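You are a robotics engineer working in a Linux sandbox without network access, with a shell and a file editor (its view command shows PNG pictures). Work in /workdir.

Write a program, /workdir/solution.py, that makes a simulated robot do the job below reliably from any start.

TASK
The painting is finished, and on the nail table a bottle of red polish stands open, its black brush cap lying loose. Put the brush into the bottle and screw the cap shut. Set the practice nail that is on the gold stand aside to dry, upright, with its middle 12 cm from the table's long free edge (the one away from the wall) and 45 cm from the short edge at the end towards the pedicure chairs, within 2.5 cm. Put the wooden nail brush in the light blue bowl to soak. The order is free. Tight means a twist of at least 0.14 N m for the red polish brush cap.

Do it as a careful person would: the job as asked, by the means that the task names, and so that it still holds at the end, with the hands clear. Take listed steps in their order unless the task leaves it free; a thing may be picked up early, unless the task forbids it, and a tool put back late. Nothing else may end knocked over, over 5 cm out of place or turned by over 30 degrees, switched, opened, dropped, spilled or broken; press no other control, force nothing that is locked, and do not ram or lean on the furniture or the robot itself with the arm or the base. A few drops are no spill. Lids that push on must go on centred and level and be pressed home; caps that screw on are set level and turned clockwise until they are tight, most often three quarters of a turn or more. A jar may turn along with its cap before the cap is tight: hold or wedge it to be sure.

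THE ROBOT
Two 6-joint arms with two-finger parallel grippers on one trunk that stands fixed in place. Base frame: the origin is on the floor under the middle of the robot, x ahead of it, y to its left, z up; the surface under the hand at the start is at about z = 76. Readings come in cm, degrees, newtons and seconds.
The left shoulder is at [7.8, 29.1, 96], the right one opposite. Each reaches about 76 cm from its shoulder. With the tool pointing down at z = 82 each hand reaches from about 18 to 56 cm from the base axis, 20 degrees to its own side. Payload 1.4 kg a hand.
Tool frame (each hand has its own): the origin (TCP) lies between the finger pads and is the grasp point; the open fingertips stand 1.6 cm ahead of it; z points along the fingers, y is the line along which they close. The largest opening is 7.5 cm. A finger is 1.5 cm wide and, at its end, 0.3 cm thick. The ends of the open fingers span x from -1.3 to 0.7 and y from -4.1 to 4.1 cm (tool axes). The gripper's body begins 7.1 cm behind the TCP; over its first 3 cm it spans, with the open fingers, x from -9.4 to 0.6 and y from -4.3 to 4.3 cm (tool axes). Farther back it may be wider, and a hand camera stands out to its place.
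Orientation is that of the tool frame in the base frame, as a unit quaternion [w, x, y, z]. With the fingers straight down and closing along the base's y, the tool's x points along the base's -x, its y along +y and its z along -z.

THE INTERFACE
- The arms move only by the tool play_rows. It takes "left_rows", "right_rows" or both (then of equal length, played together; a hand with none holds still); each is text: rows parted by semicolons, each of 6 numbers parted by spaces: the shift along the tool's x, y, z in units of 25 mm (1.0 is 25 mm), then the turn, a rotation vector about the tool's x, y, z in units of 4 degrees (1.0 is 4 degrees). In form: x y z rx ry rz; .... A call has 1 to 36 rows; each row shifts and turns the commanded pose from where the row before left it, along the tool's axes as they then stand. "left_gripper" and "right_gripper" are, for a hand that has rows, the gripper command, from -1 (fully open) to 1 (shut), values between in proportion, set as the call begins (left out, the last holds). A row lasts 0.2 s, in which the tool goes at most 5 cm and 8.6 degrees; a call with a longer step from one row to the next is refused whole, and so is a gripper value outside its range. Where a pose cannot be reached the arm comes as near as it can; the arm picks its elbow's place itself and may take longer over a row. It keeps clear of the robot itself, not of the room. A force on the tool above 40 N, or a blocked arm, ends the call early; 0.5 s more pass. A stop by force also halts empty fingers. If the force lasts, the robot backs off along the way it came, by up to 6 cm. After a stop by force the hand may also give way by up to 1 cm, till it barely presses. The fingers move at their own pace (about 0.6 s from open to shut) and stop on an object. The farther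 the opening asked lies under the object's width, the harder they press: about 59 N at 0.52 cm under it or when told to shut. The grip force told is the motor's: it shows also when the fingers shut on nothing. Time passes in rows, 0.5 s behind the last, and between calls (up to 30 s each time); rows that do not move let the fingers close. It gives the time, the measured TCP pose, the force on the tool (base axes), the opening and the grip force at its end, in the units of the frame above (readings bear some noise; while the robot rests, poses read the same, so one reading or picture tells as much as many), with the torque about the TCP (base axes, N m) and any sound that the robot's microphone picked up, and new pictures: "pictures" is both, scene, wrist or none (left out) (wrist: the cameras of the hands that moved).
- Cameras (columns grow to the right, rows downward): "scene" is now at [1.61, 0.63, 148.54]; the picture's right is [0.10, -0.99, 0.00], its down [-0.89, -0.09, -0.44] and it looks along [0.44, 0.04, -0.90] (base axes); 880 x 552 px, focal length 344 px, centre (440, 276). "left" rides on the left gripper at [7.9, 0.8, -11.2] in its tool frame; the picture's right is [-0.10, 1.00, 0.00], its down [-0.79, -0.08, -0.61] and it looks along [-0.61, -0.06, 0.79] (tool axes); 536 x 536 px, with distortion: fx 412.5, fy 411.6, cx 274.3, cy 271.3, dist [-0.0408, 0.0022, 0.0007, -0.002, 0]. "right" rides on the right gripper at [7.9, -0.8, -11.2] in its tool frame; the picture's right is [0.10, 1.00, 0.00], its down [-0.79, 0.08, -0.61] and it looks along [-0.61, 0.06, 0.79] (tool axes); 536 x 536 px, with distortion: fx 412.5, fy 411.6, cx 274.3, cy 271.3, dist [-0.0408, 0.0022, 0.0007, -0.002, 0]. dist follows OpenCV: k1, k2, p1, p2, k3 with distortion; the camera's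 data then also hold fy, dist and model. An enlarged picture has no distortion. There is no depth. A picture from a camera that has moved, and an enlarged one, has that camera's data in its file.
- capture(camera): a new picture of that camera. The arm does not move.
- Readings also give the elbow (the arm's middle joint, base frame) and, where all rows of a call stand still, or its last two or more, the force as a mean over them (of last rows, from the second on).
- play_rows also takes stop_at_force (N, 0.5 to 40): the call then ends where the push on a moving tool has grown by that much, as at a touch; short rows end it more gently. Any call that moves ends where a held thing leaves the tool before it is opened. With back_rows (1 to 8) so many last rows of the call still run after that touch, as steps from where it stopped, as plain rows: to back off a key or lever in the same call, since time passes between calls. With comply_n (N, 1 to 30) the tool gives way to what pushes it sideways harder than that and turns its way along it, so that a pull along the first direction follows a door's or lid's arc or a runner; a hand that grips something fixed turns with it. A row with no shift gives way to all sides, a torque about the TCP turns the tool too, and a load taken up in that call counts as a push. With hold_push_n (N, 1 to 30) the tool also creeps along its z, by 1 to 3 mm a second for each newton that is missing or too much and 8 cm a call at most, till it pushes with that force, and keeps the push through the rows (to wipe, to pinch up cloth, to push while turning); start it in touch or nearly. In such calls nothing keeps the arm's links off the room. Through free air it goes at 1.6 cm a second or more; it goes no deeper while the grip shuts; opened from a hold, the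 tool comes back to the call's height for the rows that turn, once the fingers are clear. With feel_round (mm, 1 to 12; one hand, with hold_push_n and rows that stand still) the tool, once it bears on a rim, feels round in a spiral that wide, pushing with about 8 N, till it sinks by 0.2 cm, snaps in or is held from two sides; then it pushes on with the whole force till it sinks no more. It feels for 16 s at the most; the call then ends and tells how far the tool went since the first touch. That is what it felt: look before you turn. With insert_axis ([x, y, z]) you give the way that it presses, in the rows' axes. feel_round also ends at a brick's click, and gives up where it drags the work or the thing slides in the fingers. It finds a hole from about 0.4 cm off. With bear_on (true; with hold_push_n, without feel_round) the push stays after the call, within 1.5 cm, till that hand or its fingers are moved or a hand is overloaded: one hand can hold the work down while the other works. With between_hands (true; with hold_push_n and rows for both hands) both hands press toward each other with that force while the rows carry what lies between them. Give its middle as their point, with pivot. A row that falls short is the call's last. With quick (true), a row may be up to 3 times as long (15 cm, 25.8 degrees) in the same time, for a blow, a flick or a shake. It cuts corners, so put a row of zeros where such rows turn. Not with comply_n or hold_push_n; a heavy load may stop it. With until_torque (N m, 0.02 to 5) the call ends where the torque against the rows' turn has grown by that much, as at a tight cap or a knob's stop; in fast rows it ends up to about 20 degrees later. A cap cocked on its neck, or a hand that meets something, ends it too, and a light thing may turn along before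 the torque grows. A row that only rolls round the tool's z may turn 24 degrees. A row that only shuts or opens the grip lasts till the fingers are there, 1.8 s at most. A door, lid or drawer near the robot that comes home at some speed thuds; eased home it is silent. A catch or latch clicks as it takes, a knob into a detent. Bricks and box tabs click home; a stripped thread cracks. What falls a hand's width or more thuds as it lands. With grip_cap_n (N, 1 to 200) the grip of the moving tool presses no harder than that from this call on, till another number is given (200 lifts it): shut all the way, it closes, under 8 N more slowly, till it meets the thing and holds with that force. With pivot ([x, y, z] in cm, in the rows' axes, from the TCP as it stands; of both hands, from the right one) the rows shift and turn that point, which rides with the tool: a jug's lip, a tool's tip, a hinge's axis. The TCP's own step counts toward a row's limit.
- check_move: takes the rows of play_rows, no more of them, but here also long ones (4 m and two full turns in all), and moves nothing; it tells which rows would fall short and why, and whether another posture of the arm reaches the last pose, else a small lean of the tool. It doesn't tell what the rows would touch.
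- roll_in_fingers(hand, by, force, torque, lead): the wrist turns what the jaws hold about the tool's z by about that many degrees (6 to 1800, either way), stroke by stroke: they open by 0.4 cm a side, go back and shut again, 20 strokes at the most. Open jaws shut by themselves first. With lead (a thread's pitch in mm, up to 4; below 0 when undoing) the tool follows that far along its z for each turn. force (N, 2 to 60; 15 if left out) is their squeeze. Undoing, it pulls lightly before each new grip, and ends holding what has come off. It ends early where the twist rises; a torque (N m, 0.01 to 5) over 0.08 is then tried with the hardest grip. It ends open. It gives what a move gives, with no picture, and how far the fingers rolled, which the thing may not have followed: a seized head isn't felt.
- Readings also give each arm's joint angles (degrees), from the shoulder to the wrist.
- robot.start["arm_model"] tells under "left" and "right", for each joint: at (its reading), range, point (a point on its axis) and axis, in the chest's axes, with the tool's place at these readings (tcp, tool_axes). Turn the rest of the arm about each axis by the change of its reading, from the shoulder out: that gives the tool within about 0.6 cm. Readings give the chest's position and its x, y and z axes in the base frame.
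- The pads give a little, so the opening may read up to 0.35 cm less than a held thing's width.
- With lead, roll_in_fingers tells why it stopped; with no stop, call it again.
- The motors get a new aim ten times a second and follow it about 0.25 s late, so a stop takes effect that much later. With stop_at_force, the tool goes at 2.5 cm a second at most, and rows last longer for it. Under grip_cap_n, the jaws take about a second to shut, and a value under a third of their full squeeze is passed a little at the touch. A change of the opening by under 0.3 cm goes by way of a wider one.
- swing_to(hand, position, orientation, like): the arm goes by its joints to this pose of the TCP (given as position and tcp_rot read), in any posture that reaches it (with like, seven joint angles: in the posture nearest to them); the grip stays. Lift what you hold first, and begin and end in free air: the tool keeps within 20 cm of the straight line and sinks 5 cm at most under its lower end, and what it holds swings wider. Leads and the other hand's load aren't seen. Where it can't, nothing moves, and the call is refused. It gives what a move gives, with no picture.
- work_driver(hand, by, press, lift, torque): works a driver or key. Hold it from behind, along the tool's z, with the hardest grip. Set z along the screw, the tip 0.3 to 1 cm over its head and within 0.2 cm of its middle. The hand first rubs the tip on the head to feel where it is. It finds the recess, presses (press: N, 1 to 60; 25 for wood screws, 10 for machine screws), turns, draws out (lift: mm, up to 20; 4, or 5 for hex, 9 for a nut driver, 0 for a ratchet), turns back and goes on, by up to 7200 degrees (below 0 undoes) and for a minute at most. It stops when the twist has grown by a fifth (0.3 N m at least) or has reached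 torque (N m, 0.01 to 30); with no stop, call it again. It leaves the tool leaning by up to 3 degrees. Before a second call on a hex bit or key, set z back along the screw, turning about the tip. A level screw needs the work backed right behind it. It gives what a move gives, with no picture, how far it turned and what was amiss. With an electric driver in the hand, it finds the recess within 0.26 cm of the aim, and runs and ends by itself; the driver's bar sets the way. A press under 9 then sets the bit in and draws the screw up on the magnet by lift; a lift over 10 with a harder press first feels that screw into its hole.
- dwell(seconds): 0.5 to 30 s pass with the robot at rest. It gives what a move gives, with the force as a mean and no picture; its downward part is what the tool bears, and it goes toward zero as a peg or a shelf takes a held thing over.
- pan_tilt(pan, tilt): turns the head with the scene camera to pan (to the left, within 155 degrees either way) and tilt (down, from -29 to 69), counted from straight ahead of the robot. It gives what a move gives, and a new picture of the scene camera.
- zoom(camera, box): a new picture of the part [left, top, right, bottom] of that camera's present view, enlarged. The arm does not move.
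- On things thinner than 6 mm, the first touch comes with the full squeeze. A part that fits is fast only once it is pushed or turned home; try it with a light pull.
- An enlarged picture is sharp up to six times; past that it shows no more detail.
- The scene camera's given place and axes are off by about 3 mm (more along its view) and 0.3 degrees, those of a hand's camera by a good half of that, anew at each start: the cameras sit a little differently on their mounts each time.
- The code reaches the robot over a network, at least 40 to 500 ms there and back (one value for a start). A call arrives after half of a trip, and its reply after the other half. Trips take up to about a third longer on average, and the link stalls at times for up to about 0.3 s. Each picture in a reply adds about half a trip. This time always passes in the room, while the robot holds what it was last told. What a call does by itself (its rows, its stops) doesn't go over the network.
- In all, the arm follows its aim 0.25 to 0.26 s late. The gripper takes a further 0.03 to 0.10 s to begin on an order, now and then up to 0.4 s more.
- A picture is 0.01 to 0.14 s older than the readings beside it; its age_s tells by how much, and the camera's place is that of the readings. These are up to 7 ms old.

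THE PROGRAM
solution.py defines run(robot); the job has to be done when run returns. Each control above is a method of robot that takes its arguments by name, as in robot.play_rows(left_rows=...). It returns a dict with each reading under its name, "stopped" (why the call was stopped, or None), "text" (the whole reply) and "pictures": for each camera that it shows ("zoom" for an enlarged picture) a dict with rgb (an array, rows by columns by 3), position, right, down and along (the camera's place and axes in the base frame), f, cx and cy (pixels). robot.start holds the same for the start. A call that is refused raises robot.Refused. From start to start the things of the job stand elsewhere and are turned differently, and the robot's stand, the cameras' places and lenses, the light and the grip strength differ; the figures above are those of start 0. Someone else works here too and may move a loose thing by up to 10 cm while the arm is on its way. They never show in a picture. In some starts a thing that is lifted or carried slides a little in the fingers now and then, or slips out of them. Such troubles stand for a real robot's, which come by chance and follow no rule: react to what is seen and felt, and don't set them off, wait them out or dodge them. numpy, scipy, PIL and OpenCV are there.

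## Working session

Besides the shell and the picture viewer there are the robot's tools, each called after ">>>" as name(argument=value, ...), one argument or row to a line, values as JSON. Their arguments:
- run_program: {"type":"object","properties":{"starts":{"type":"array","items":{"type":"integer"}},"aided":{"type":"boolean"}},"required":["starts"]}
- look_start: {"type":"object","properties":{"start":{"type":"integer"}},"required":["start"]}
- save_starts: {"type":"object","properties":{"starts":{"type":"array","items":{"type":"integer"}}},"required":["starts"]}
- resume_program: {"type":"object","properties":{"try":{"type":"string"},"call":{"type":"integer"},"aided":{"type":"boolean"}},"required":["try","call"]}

Start 0 reads:
time_s: 0.0
left_position: [29.16, 15.96, 100.78]
left_tcp_rot: [-0.001, 0.001, 1.0, -0.005]
left_contact_force: [0.5, -0.3, 0.2]
left_ft_torque: [0.0, -0.02, 0.01]
left_grip_width: 7.53
left_grasp_force: 0.0
left_joint angles: [26.7, 8.2, 0.0, 89.4, 82.1, 89.5, 26.6]
left_elbow: [11.29, 27.1, 122.15]
right_position: [26.22, -7.76, 100.73]
right_tcp_rot: [0.001, -0.003, 1.0, -0.004]
right_contact_force: [0.1, -1.3, 0.0]
right_ft_torque: [0.0, 0.03, 0.01]
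right_grip_width: 7.51
right_grasp_force: 0.0
right_joint angles: [42.3, 13.6, 0.0, 83.1, 83.5, 90.4, 42.1]
right_elbow: [12.04, -24.37, 121.84]
chest position: [-0.0, 0.0, 96.0]
chest axes: [[1.0, 0.0, 0.0], [0.0, 1.0, 0.0], [0.0, 0.0, 1.0]]
head pan, tilt: [5.8, 63.6]
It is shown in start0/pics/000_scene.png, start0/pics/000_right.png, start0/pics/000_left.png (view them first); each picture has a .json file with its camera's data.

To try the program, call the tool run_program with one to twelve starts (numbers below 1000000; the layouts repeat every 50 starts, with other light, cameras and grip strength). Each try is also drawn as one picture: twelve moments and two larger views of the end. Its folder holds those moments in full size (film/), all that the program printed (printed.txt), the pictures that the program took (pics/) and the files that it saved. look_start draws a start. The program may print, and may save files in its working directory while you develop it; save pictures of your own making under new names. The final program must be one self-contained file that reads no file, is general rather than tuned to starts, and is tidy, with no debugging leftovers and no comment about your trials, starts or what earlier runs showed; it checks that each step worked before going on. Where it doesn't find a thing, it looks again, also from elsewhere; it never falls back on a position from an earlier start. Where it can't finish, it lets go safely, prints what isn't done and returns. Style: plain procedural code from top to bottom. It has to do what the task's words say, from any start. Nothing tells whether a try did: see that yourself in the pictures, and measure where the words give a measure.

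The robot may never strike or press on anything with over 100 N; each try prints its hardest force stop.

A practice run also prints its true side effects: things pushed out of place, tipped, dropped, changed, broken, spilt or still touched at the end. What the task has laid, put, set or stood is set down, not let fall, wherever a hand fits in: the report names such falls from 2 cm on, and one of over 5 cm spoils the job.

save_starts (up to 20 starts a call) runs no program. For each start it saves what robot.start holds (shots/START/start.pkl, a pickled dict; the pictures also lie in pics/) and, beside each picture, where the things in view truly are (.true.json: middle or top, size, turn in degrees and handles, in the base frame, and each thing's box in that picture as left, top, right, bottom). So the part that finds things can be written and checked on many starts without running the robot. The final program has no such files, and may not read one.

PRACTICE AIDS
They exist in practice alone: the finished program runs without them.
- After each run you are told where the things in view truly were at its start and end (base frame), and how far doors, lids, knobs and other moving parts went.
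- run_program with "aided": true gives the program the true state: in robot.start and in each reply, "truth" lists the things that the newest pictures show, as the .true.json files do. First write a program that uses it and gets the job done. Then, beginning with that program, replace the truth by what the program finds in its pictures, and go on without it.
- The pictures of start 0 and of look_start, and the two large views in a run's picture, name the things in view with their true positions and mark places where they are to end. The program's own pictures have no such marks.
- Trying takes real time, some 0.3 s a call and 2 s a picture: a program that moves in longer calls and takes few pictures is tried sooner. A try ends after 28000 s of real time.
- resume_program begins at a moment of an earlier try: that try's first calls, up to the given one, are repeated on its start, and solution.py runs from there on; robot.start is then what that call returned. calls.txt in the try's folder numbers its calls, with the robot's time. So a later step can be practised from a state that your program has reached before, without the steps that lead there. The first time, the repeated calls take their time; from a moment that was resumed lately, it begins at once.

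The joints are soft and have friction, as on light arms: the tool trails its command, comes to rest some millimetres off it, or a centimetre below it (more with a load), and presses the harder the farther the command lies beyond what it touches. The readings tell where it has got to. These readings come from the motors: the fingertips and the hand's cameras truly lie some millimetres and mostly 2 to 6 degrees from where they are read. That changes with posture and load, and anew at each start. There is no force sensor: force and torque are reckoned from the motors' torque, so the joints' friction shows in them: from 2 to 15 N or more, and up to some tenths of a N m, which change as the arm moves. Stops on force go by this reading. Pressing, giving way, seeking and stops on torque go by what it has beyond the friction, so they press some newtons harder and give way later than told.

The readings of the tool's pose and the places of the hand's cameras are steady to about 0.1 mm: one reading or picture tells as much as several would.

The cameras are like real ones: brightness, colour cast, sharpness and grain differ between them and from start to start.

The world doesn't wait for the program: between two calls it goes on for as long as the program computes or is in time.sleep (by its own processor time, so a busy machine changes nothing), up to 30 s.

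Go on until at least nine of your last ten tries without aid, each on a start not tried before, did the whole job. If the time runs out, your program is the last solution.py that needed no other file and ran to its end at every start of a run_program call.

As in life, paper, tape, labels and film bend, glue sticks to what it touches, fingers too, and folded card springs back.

```bash
cd /workdir; ls -laR . | head -50; for f in start0/pics/*.json; do echo $f; cat $f; echo; done; nproc; free -g; python3 -c "import cv2, scipy, numpy; print(cv2.__version__, scipy.__version__, numpy.__version__)"; pip list 2>/dev/null
```

```text
.:
total 16
drwxr-xr-x  4 agent agent 4096 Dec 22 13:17 .
drwxr-xr-x 22 root  root  4096 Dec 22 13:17 ..
drwxr-xr-x  2 agent agent 4096 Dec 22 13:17 pics
drwxr-xr-x  3 agent agent 4096 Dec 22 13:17 start0

./pics:
total 8
drwxr-xr-x 2 agent agent 4096 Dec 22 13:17 .
drwxr-xr-x 4 agent agent 4096 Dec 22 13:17 ..

./start0:
total 12
drwxr-xr-x 3 agent agent 4096 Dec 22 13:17 .
drwxr-xr-x 4 agent agent 4096 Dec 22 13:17 ..
drwxr-xr-x 2 agent agent 4096 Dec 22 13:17 pics

./start0/pics:
total 1240
drwxr-xr-x 2 agent agent   4096 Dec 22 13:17 .
drwxr-xr-x 3 agent agent   4096 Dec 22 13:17 ..
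-rw-r--r-- 1 agent agent    275 Jan  1  1970 000_left.json
-rw-r--r-- 1 agent agent 315522 Jan  1  1970 000_left.png
-rw-r--r-- 1 agent agent    273 Jan  1  1970 000_right.json
-rw-r--r-- 1 agent agent 325444 Jan  1  1970 000_right.png
-rw-r--r-- 1 agent agent    192 Jan  1  1970 000_scene.json
-rw-r--r-- 1 agent agent 600528 Jan  1  1970 000_scene.png
start0/pics/000_left.json
{"position": [21.3, 16.96, 112.05], "right": [0.1018, 0.9948, -0.0095], "down": [0.7883, -0.0748, 0.6107], "along": [0.6068, -0.0696, -0.7918], "f": 412.5, "cx": 274.3, "cy": 271.3, "fy": 411.6, "dist": [-0.0408, 0.0022, 0.0007, -0.002, 0], "model": "radial", "age_s": 0.041}
start0/pics/000_right.json
{"position": [18.23, -8.49, 111.9], "right": [-0.0997, 0.995, -0.0072], "down": [0.7863, 0.0833, 0.6122], "along": [0.6097, 0.0553, -0.7907], "f": 412.5, "cx": 274.3, "cy": 271.3, "fy": 411.6, "dist": [-0.0408, 0.0022, 0.0007, -0.002, 0], "model": "radial", "age_s": 0.021}
start0/pics/000_scene.json
{"position": [1.61, 0.63, 148.54], "right": [0.1004, -0.9949, 0.0], "down": [-0.8913, -0.09, -0.4443], "along": [0.4421, 0.0446, -0.8959], "f": 343.8, "cx": 440.0, "cy": 276.0, "age_s": 0.049}
2
               total        used        free      shared  buff/cache   available
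Mem:               3           0           3           0           0           3
Swap:              0           0           0
4.12.0 1.16.1 2.3.5
```

View /workdir/start0/pics/000_scene.png

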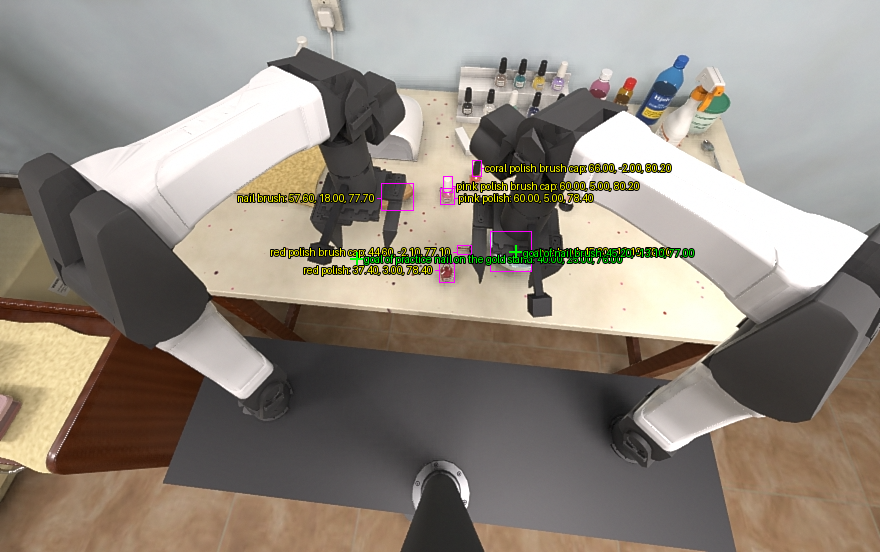

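View /workdir/start0/pics/000_right.png

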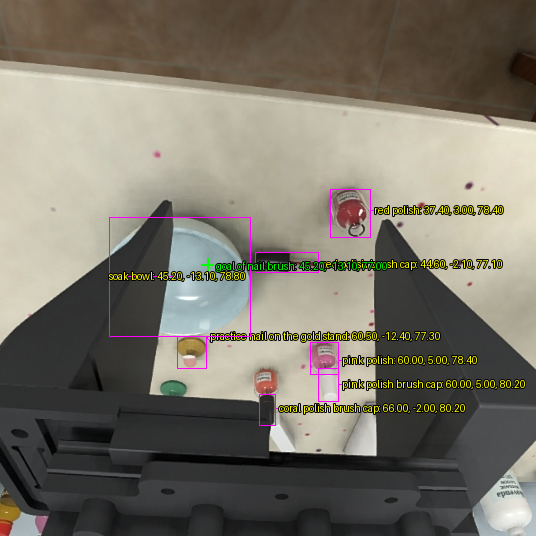

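View /workdir/start0/pics/000_left.png

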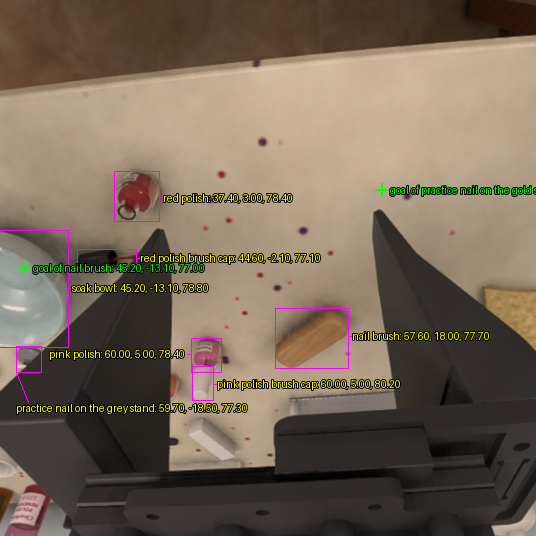

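>>> save_starts(
  starts=[0,1,2,3,4,5,6,7,8,9,10,11,12,13,14,15,16,17,18,19],
)

```text
shots/0: start.pkl, pics/000_scene.true.json, pics/000_right.true.json, pics/000_left.true.json
shots/1: start.pkl, pics/000_scene.true.json, pics/000_right.true.json, pics/000_left.true.json
shots/2: start.pkl, pics/000_scene.true.json, pics/000_right.true.json, pics/000_left.true.json
shots/3: start.pkl, pics/000_scene.true.json, pics/000_right.true.json, pics/000_left.true.json
shots/4: start.pkl, pics/000_scene.true.json, pics/000_right.true.json, pics/000_left.true.json
shots/5: start.pkl, pics/000_scene.true.json, pics/000_right.true.json, pics/000_left.true.json
shots/6: start.pkl, pics/000_scene.true.json, pics/000_right.true.json, pics/000_left.true.json
shots/7: start.pkl, pics/000_scene.true.json, pics/000_right.true.json, pics/000_left.true.json
shots/8: start.pkl, pics/000_scene.true.json, pics/000_right.true.json, pics/000_left.true.json
shots/9: start.pkl, pics/000_scene.true.json, pics/000_right.true.json, pics/000_left.true.json
shots/10: start.pkl, pics/000_scene.true.json, pics/000_right.true.json, pics/000_left.true.json
shots/11: start.pkl, pics/000_scene.true.json, pics/000_right.true.json, pics/000_left.true.json
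shots/12: start.pkl, pics/000_scene.true.json, pics/000_right.true.json, pics/000_left.true.json
shots/13: start.pkl, pics/000_scene.true.json, pics/000_right.true.json, pics/000_left.true.json
shots/14: start.pkl, pics/000_scene.true.json, pics/000_right.true.json, pics/000_left.true.json
shots/15: start.pkl, pics/000_scene.true.json, pics/000_right.true.json, pics/000_left.true.json
shots/16: start.pkl, pics/000_scene.true.json, pics/000_right.true.json, pics/000_left.true.json
shots/17: start.pkl, pics/000_scene.true.json, pics/000_right.true.json, pics/000_left.true.json
shots/18: start.pkl, pics/000_scene.true.json, pics/000_right.true.json, pics/000_left.true.json
shots/19: start.pkl, pics/000_scene.true.json, pics/000_right.true.json, pics/000_left.true.json
```

>>> look_start(
  start=1,
)

```text
time_s: 0.0
left_position: [28.93, 16.86, 100.71]
left_tcp_rot: [0.003, 0.0, 1.0, 0.002]
left_contact_force: [0.5, 0.0, -0.6]
left_ft_torque: [-0.01, 0.02, 0.0]
left_grip_width: 7.53
left_grasp_force: 0.0
left_joint angles: [25.8, 6.8, 0.0, 91.1, 81.9, 90.3, 25.9]
left_elbow: [10.66, 27.65, 122.13]
right_position: [25.99, -8.45, 102.8]
right_tcp_rot: [0.003, -0.002, 1.0, 0.001]
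right_contact_force: [-0.7, -0.6, 0.6]
right_ft_torque: [0.0, 0.04, 0.0]
right_grip_width: 7.5
right_grasp_force: 0.1
right_joint angles: [41.6, 12.4, 0.0, 79.7, 87.5, 90.2, 41.4]
right_elbow: [12.03, -24.94, 121.85]
chest position: [-0.01, 0.0, 96.0]
chest axes: [[1.0, 0.0, 0.0], [0.0, 1.0, 0.0], [0.0, 0.0, 1.0]]
head pan, tilt: [-14.1, 56.3]
pictures: runs/002_start1/pics/000_scene.png, runs/002_start1/pics/000_right.png, runs/002_start1/pics/000_left.png
```

```bash
cd /workdir; ls shots/0 shots/0/pics; for f in shots/0/pics/*.true.json; do echo $f; cat $f; echo; done; python3 -c "
import pickle
d=pickle.load(open('shots/0/start.pkl','rb'))
for k,v in d.items():
    if k=='pictures':
        for c,p in v.items(): print(c,{a:(b if a!='rgb' else b.shape) for a,b in p.items()})
    else: print(k,':',repr(v))
"
```

```text
shots/0:
pics
start.pkl

shots/0/pics:
000_left.json
000_left.png
000_left.true.json
000_right.json
000_right.png
000_right.true.json
000_scene.json
000_scene.png
000_scene.true.json
shots/0/pics/000_left.true.json
{"time_s": 0.0, "things": [{"name": "red polish", "centre": [37.4, 3.0, 78.4], "size": [3.4, 3.4, 4.9], "yaw": -71.0, "tilt": 0, "foot_top_z": [76.0, 80.9], "box": [114, 171, 159, 221]}, {"name": "practice nail on the gold stand", "centre": [60.5, -12.4, 77.3], "size": [3.8, 3.8, 2.6], "yaw": 7.0, "tilt": 0, "foot_top_z": [76.0, 78.6]}, {"name": "nail table", "top": [65.5, -2.5, 76.0], "size": [72.0, 140.0], "yaw": 0.0}, {"name": "nail brush", "centre": [57.6, 18.0, 77.7], "size": [9.5, 3.6, 3.4], "yaw": 130.0, "tilt": 0, "foot_top_z": [76.0, 79.4], "box": [275, 308, 348, 368]}, {"name": "soak bowl", "centre": [45.2, -13.1, 78.8], "size": [14.0, 13.6, 5.6], "yaw": -115.0, "tilt": 0, "foot_top_z": [76.0, 81.6], "box": [-6, 230, 68, 347]}, {"name":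 "red polish brush cap", "centre": [44.6, -2.1, 77.1], "size": [2.2, 2.2, 6.8], "yaw": 3.0, "tilt": 95, "foot_top_z": [75.6, 78.7], "box": [77, 249, 136, 271]}, {"name": "pink polish brush cap", "centre": [60.0, 5.0, 80.2], "size": [2.2, 2.2, 6.8], "yaw": -90.0, "tilt": 0, "foot_top_z": [76.9, 83.6], "box": [192, 366, 213, 400]}, {"name": "pink polish", "centre": [60.0, 5.0, 78.4], "size": [3.4, 3.4, 4.9], "yaw": -90.0, "tilt": 0, "foot_top_z": [76.0, 80.9], "box": [191, 338, 221, 372]}, {"name": "practice nail on the grey stand", "centre": [59.7, -18.5, 77.3], "size": [3.8, 3.8, 2.6], "yaw": 0.0, "tilt": 0, "foot_top_z": [76.0, 78.6], "box": [16, 346, 41, 372]}, {"name": "coral polish brush cap", "centre": [66.0, -2.0, 80.2], "size": [2.2, 2.2, 6.8], "yaw": -70.0, "tilt": 0, "foot_top_z": [76.9, 83.6]}]}
shots/0/pics/000_right.true.json
{"time_s": 0.0, "things": [{"name": "red polish", "centre": [37.4, 3.0, 78.4], "size": [3.4, 3.4, 4.9], "yaw": -71.0, "tilt": 0, "foot_top_z": [76.0, 80.9], "box": [330, 189, 370, 237]}, {"name": "practice nail on the gold stand", "centre": [60.5, -12.4, 77.3], "size": [3.8, 3.8, 2.6], "yaw": 7.0, "tilt": 0, "foot_top_z": [76.0, 78.6], "box": [177, 336, 206, 368]}, {"name": "nail table", "top": [65.5, -2.5, 76.0], "size": [72.0, 140.0], "yaw": 0.0}, {"name": "nail brush", "centre": [57.6, 18.0, 77.7], "size": [9.5, 3.6, 3.4], "yaw": 130.0, "tilt": 0, "foot_top_z": [76.0, 79.4]}, {"name": "soak bowl", "centre": [45.2, -13.1, 78.8], "size": [14.0, 13.6, 5.6], "yaw": -115.0, "tilt": 0, "foot_top_z": [76.0, 81.6], "box": [109, 217, 250, 336]}, {"name": "red polish brush cap", "centre": [44.6, -2.1, 77.1], "size": [2.2, 2.2, 6.8], "yaw": 3.0, "tilt": 95, "foot_top_z": [75.6, 78.7], "box": [255, 252, 318, 272]}, {"name": "pink polish brush cap",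 "centre": [60.0, 5.0, 80.2], "size": [2.2, 2.2, 6.8], "yaw": -90.0, "tilt": 0, "foot_top_z": [76.9, 83.6], "box": [318, 368, 338, 401]}, {"name": "pink polish", "centre": [60.0, 5.0, 78.4], "size": [3.4, 3.4, 4.9], "yaw": -90.0, "tilt": 0, "foot_top_z": [76.0, 80.9], "box": [310, 342, 338, 374]}, {"name": "practice nail on the grey stand", "centre": [59.7, -18.5, 77.3], "size": [3.8, 3.8, 2.6], "yaw": 0.0, "tilt": 0, "foot_top_z": [76.0, 78.6]}, {"name": "coral polish brush cap", "centre": [66.0, -2.0, 80.2], "size": [2.2, 2.2, 6.8], "yaw": -70.0, "tilt": 0, "foot_top_z": [76.9, 83.6], "box": [259, 394, 275, 425]}]}
shots/0/pics/000_scene.true.json
{"time_s": 0.0, "things": [{"name": "red polish", "centre": [37.4, 3.0, 78.4], "size": [3.4, 3.4, 4.9], "yaw": -71.0, "tilt": 0, "foot_top_z": [76.0, 80.9], "box": [439, 263, 454, 282]}, {"name": "practice nail on the gold stand", "centre": [60.5, -12.4, 77.3], "size": [3.8, 3.8, 2.6], "yaw": 7.0, "tilt": 0, "foot_top_z": [76.0, 78.6]}, {"name": "nail table", "top": [65.5, -2.5, 76.0], "size": [72.0, 140.0], "yaw": 0.0}, {"name": "nail brush", "centre": [57.6, 18.0, 77.7], "size": [9.5, 3.6, 3.4], "yaw": 130.0, "tilt": 0, "foot_top_z": [76.0, 79.4], "box": [381, 183, 413, 210]}, {"name": "soak bowl", "centre": [45.2, -13.1, 78.8], "size": [14.0, 13.6, 5.6], "yaw": -115.0, "tilt": 0, "foot_top_z": [76.0, 81.6], "box": [490, 231, 531, 271]}, {"name": "red polish brush cap", "centre": [44.6, -2.1, 77.1], "size": [2.2, 2.2, 6.8], "yaw": 3.0, "tilt": 95, "foot_top_z": [75.6, 78.7], "box": [457, 245, 471, 254]}, {"name": "pink polish brush cap", "centre": [60.0, 5.0, 80.2], "size": [2.2, 2.2, 6.8], "yaw": -90.0, "tilt": 0, "foot_top_z": [76.9, 83.6], "box": [443, 176, 452, 192]}, {"name": "pink polish", "centre": [60.0, 5.0, 78.4],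 "size": [3.4, 3.4, 4.9], "yaw": -90.0, "tilt": 0, "foot_top_z": [76.0, 80.9], "box": [440, 188, 454, 204]}, {"name": "practice nail on the grey stand", "centre": [59.7, -18.5, 77.3], "size": [3.8, 3.8, 2.6], "yaw": 0.0, "tilt": 0, "foot_top_z": [76.0, 78.6]}, {"name": "coral polish brush cap", "centre": [66.0, -2.0, 80.2], "size": [2.2, 2.2, 6.8], "yaw": -70.0, "tilt": 0, "foot_top_z": [76.9, 83.6], "box": [472, 160, 481, 176]}]}
stopped : None
text : 'time_s: 0.0\nleft_position: [29.16, 15.96, 100.78]\nleft_tcp_rot: [-0.001, 0.001, 1.0, -0.005]\nleft_contact_force: [0.5, -0.3, 0.2]\nleft_ft_torque: [0.0, -0.02, 0.01]\nleft_grip_width: 7.53\nleft_grasp_force: 0.0\nleft_joint angles: [26.7, 8.2, 0.0, 89.4, 82.1, 89.5, 26.6]\nleft_elbow: [11.29, 27.1, 122.15]\nright_position: [26.22, -7.76, 100.73]\nright_tcp_rot: [0.001, -0.003, 1.0, -0.004]\nright_contact_force: [0.1, -1.3, 0.0]\nright_ft_torque: [0.0, 0.03, 0.01]\nright_grip_width: 7.51\nright_grasp_force: 0.0\nright_joint angles: [42.3, 13.6, 0.0, 83.1, 83.5, 90.4, 42.1]\nright_elbow: [12.04, -24.37, 121.84]\nchest position: [-0.0, 0.0, 96.0]\nchest axes: [[1.0, 0.0, 0.0], [0.0, 1.0, 0.0], [0.0, 0.0, 1.0]]\nhead pan, tilt: [5.8, 63.6]'
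time_s : 0.0
left_position : [29.16, 15.96, 100.78]
left_tcp_rot : [-0.001, 0.001, 1.0, -0.005]
left_contact_force : [0.5, -0.3, 0.2]
left_ft_torque : [0.0, -0.02, 0.01]
left_grip_width : 7.53
left_grasp_force : 0.0
left_joint angles : [26.7, 8.2, 0.0, 89.4, 82.1, 89.5, 26.6]
left_elbow : [11.29, 27.1, 122.15]
right_position : [26.22, -7.76, 100.73]
right_tcp_rot : [0.001, -0.003, 1.0, -0.004]
right_contact_force : [0.1, -1.3, 0.0]
right_ft_torque : [0.0, 0.03, 0.01]
right_grip_width : 7.51
right_grasp_force : 0.0
right_joint angles : [42.3, 13.6, 0.0, 83.1, 83.5, 90.4, 42.1]
right_elbow : [12.04, -24.37, 121.84]
chest position : [-0.0, 0.0, 96.0]
chest axes : [[1.0, 0.0, 0.0], [0.0, 1.0, 0.0], [0.0, 0.0, 1.0]]
head pan, tilt : [5.8, 63.6]
scene {'position': array([  1.61,   0.63, 148.54]), 'right': array([ 0.1004, -0.9949,  0.    ]), 'down': array([-0.8913, -0.09  , -0.4443]), 'along': array([ 0.4421,  0.0446, -0.8959]), 'f': 343.8, 'cx': 440.0, 'cy': 276.0, 'age_s': 0.049, 'rgb': (552, 880, 3)}
right {'position': array([ 18.23,  -8.49, 111.9 ]), 'right': array([-0.0997,  0.995 , -0.0072]), 'down': array([0.7863, 0.0833, 0.6122]), 'along': array([ 0.6097,  0.0553, -0.7907]), 'f': 412.5, 'cx': 274.3, 'cy': 271.3, 'fy': 411.6, 'dist': array([-0.0408,  0.0022,  0.0007, -0.002 ,  0.    ]), 'model': 'radial', 'age_s': 0.021, 'rgb': (536, 536, 3)}
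left {'position': array([ 21.3 ,  16.96, 112.05]), 'right': array([ 0.1018,  0.9948, -0.0095]), 'down': array([ 0.7883, -0.0748,  0.6107]), 'along': array([ 0.6068, -0.0696, -0.7918]), 'f': 412.5, 'cx': 274.3, 'cy': 271.3, 'fy': 411.6, 'dist': array([-0.0408,  0.0022,  0.0007, -0.002 ,  0.    ]), 'model': 'radial', 'age_s': 0.041, 'rgb': (536, 536, 3)}
arm_model : {'left': {'at': [26.73, 8.24, 0.0, 89.43, 82.14, 89.48, 26.61], 'range': [[-148.0, 173.0], [-88.0, 118.0], [0.0, 0.0], [2.0, 175.0], [-88.0, 88.0], [2.0, 178.0], [-118.0, 118.0]], 'point': [[6.0, 30.0, -4.09], [7.79, 29.1, 0.0], [7.79, 29.1, 0.0], [11.16, 27.4, 26.13], [33.56, 16.12, 28.81], [37.12, 14.33, 21.42], [33.58, 16.07, 17.88]], 'axis': [[0.0, 0.0, -1.0], [0.4498, 0.8931, 0.0], [0.0, 0.0, 0.0], [0.4498, 0.8931, 0.0], [0.4498, 0.8931, 0.0], [0.8931, -0.4498, 0.0034], [0.001, 0.0097, 1.0]], 'slides': [False, False, False, False, False, False, False], 'tcp': [29.17, 15.95, 4.78], 'tool_axes': [[-1.0, 0.002, 0.001], [0.002, 1.0, -0.0097], [-0.001, -0.0097, -1.0]]}, 'right': {'at': [42.33, 13.64, 0.0, 83.07, 83.48, 90.42, 42.06], 'range': [[-148.0, 173.0], [-88.0, 118.0], [0.0, 0.0], [2.0, 175.0], [-88.0, 88.0], [2.0, 178.0], [-118.0, 118.0]], 'point': [[6.0, -30.0, -4.09], [7.48, -28.65, 0.0], [7.48, -28.65, 0.0], [12.08, -24.46, 25.66], [30.58, -7.6, 28.75], [33.49, -4.96, 21.34], [30.58, -7.65, 17.82]], 'axis': [[0.0, 0.0, 1.0], [-0.6734, 0.7392, 0.0], [0.0, 0.0, 0.0], [-0.6734, 0.7392, 0.0], [-0.6734, 0.7392, 0.0], [-0.7392, -0.6734, 0.0033], [0.0026, -0.0077, -1.0]], 'slides': [False, False, False, False, False, False, False], 'tcp': [26.21, -7.77, 4.71], 'tool_axes': [[-1.0, -0.0048, -0.0025], [-0.0048, 1.0, -0.0077], [0.0026, -0.0077, -1.0]]}}
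```

View /workdir/runs/002_start1/pics/000_scene.png

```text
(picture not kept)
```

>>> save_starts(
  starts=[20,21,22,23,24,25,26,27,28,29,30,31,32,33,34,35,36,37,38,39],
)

```text
shots/20: start.pkl, pics/000_scene.true.json, pics/000_right.true.json, pics/000_left.true.json
shots/21: start.pkl, pics/000_scene.true.json, pics/000_right.true.json, pics/000_left.true.json
shots/22: start.pkl, pics/000_scene.true.json, pics/000_right.true.json, pics/000_left.true.json
shots/23: start.pkl, pics/000_scene.true.json, pics/000_right.true.json, pics/000_left.true.json
shots/24: start.pkl, pics/000_scene.true.json, pics/000_right.true.json, pics/000_left.true.json
shots/25: start.pkl, pics/000_scene.true.json, pics/000_right.true.json, pics/000_left.true.json
shots/26: start.pkl, pics/000_scene.true.json, pics/000_right.true.json, pics/000_left.true.json
shots/27: start.pkl, pics/000_scene.true.json, pics/000_right.true.json, pics/000_left.true.json
shots/28: start.pkl, pics/000_scene.true.json, pics/000_right.true.json, pics/000_left.true.json
shots/29: start.pkl, pics/000_scene.true.json, pics/000_right.true.json, pics/000_left.true.json
shots/30: start.pkl, pics/000_scene.true.json, pics/000_right.true.json, pics/000_left.true.json
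shots/31: start.pkl, pics/000_scene.true.json, pics/000_right.true.json, pics/000_left.true.json
shots/32: start.pkl, pics/000_scene.true.json, pics/000_right.true.json, pics/000_left.true.json
shots/33: start.pkl, pics/000_scene.true.json, pics/000_right.true.json, pics/000_left.true.json
shots/34: start.pkl, pics/000_scene.true.json, pics/000_right.true.json, pics/000_left.true.json
shots/35: start.pkl, pics/000_scene.true.json, pics/000_right.true.json, pics/000_left.true.json
shots/36: start.pkl, pics/000_scene.true.json, pics/000_right.true.json, pics/000_left.true.json
shots/37: start.pkl, pics/000_scene.true.json, pics/000_right.true.json, pics/000_left.true.json
shots/38: start.pkl, pics/000_scene.true.json, pics/000_right.true.json, pics/000_left.true.json
shots/39: start.pkl, pics/000_scene.true.json, pics/000_right.true.json, pics/000_left.true.json
```

```bash
cd /workdir; mkdir -p dev; cat > dev/tab.py <<'E'
import json,pickle,glob
import numpy as np
for s in range(40):
    T={}
    for f in glob.glob(f'shots/{s}/pics/*.true.json'):
        for t in json.load(open(f))['things']: T[t['name']]=t
    d=pickle.load(open(f'shots/{s}/start.pkl','rb'))
    print('==',s,d['head pan, tilt'],d['pictures']['scene']['position'],d['pictures']['scene']['f'],d['pictures']['left']['f'],d['pictures']['left']['rgb'].shape, d['left_position'],d['right_position'])
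    for n,t in sorted(T.items()):
        print('   ',n,t.get('centre',t.get('top')),t['size'],t['yaw'],t.get('tilt'))
E
python3 dev/tab.py > dev/tab.txt; grep == dev/tab.txt; for n in 'nail table' 'red polish \[' 'red polish brush' ; do grep "$n" dev/tab.txt; done; cut -d[ -f1 dev/tab.txt | grep -v == | sort | uniq -c
```

```text
== 0 [5.8, 63.6] [  1.61   0.63 148.54] 343.8 412.5 (536, 536, 3) [29.16, 15.96, 100.78] [26.22, -7.76, 100.73]
== 1 [-14.1, 56.3] [  2.26  -1.72 149.4 ] 449.0 412.5 (536, 536, 3) [28.93, 16.86, 100.71] [25.99, -8.45, 102.8]
== 2 [10.0, 54.8] [  2.53   1.26 149.58] 422.7 412.5 (536, 536, 3) [29.93, 15.01, 100.81] [25.89, -8.77, 100.75]
== 3 [3.7, 49.7] [  3.11   0.5  150.25] 449.7 412.5 (536, 536, 3) [30.91, 12.82, 100.77] [24.69, -11.36, 102.91]
== 4 [-12.5, 66.2] [  1.17  -1.28 148.27] 425.1 412.5 (536, 536, 3) [23.58, 49.02, 100.54] [26.57, -6.49, 100.78]
== 5 [-23.9, 46.5] [  2.71  -3.24 150.68] 336.8 412.5 (536, 536, 3) [25.51, 10.09, 100.7] [25.87, -8.9, 100.8]
== 6 [9.3, 63.5] [  1.57   1.01 148.56] 336.2 412.5 (536, 536, 3) [28.59, 17.05, 100.8] [30.28, -13.74, 100.77]
== 7 [-14.1, 50.8] [  2.8   -1.85 150.11] 400.7 412.5 (536, 536, 3) [29.42, 15.88, 100.76] [26.1, -7.58, 100.77]
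== 8 [-1.8, 55.5] [  2.56  -0.23 149.5 ] 408.1 412.5 (536, 536, 3) [23.89, 48.94, 102.75] [25.73, -9.35, 100.73]
== 9 [15.0, 55.8] [  2.29   1.84 149.46] 446.6 412.5 (536, 536, 3) [25.83, 9.12, 100.76] [29.76, -14.85, 100.71]
== 10 [-5.2, 68.2] [  1.04  -0.52 148.07] 351.3 412.5 (536, 536, 3) [29.63, 15.42, 100.73] [25.88, -8.78, 100.75]
== 11 [15.8, 65.8] [  1.15   1.62 148.32] 456.7 412.5 (536, 536, 3) [22.78, 49.73, 100.66] [26.62, -5.46, 100.81]
    nail table [65.5, -2.5, 76.0] [72.0, 140.0] 0.0 None
    nail table [70.5, -7.5, 76.0] [72.0, 140.0] 0.0 None
    nail table [60.5, -7.5, 76.0] [72.0, 140.0] 0.0 None
    nail table [70.5, -12.5, 76.0] [72.0, 140.0] 0.0 None
    nail table [65.5, -7.5, 76.0] [72.0, 140.0] 0.0 None
    nail table [70.5, -7.5, 76.0] [72.0, 140.0] 0.0 None
    nail table [65.5, -7.5, 76.0] [72.0, 140.0] 0.0 None
    nail table [65.5, -7.5, 76.0] [72.0, 140.0] 0.0 None
    nail table [70.5, -2.5, 76.0] [72.0, 140.0] 0.0 None
    nail table [60.5, -12.5, 76.0] [72.0, 140.0] 0.0 None
    nail table [60.5, -2.5, 76.0] [72.0, 140.0] 0.0 None
    red polish [37.4, 3.0, 78.4] [3.4, 3.4, 4.9] -71.0 0
    red polish [62.4, 10.9, 78.4] [3.4, 3.4, 4.9] -159.0 0
    red polish [49.2, 1.9, 78.4] [3.4, 3.4, 4.9] 147.0 0
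    red polish [64.9, 0.7, 78.4] [3.4, 3.4, 4.9] -19.0 0
    red polish [47.0, 18.9, 78.4] [3.4, 3.4, 4.9] -62.0 0
    red polish [54.9, 0.3, 78.4] [3.4, 3.4, 4.9] 145.0 0
    red polish [56.8, 7.6, 78.4] [3.4, 3.4, 4.9] -80.0 0
    red polish [50.7, 9.4, 78.4] [3.4, 3.4, 4.9] -10.0 0
    red polish [52.5, 18.5, 78.4] [3.4, 3.4, 4.9] 43.0 0
    red polish [32.6, -6.7, 78.4] [3.4, 3.4, 4.9] -180.0 0
    red polish [38.2, 6.8, 78.4] [3.4, 3.4, 4.9] -157.0 0
    red polish brush cap [44.6, -2.1, 77.1] [2.2, 2.2, 6.8] 3.0 95
    red polish brush cap [50.3, -10.1, 77.1] [2.2, 2.2, 6.8] 0.0 95
    red polish brush cap [40.3, -10.1, 77.1] [2.2, 2.2, 6.8] 0.0 95
    red polish brush cap [50.3, -15.1, 77.1] [2.2, 2.2, 6.8] 0.0 95
    red polish brush cap [45.3, -10.1, 77.1] [2.2, 2.2, 6.8] 0.0 95
    red polish brush cap [50.3, -10.1, 77.1] [2.2, 2.2, 6.8] 0.0 95
    red polish brush cap [45.3, -10.1, 77.1] [2.2, 2.2, 6.8] 0.0 95
    red polish brush cap [45.3, -10.1, 77.1] [2.2, 2.2, 6.8] 0.0 95
    red polish brush cap [50.3, -5.1, 77.1] [2.2, 2.2, 6.8] 0.0 95
    red polish brush cap [40.3, -15.1, 77.1] [2.2, 2.2, 6.8] 0.0 95
    red polish brush cap [40.3, -5.1, 77.1] [2.2, 2.2, 6.8] 0.0 95
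      4     coral polish 
      6     coral polish brush cap 
      1     kitchen timer 
      1     lotion cup 
      1     massage lotion bottle 
     11     nail brush 
     11     nail table 
      8     pink polish 
     10     pink polish brush cap 
      3     practice nail on the black stand 
     11     practice nail on the gold stand 
      1     practice nail on the green stand 
      6     practice nail on the grey stand 
     11     red polish 
     11     red polish brush cap 
     11     soak bowl Traceback (most recent call last):
  File "/workdir/dev/tab.py", line 10, in <module>
    print('   ',n,t.get('centre',t.get('top')),t['size'],t['yaw'],t.get('tilt'))
                                               ~^^^^^^^^
KeyError: 'size'
```

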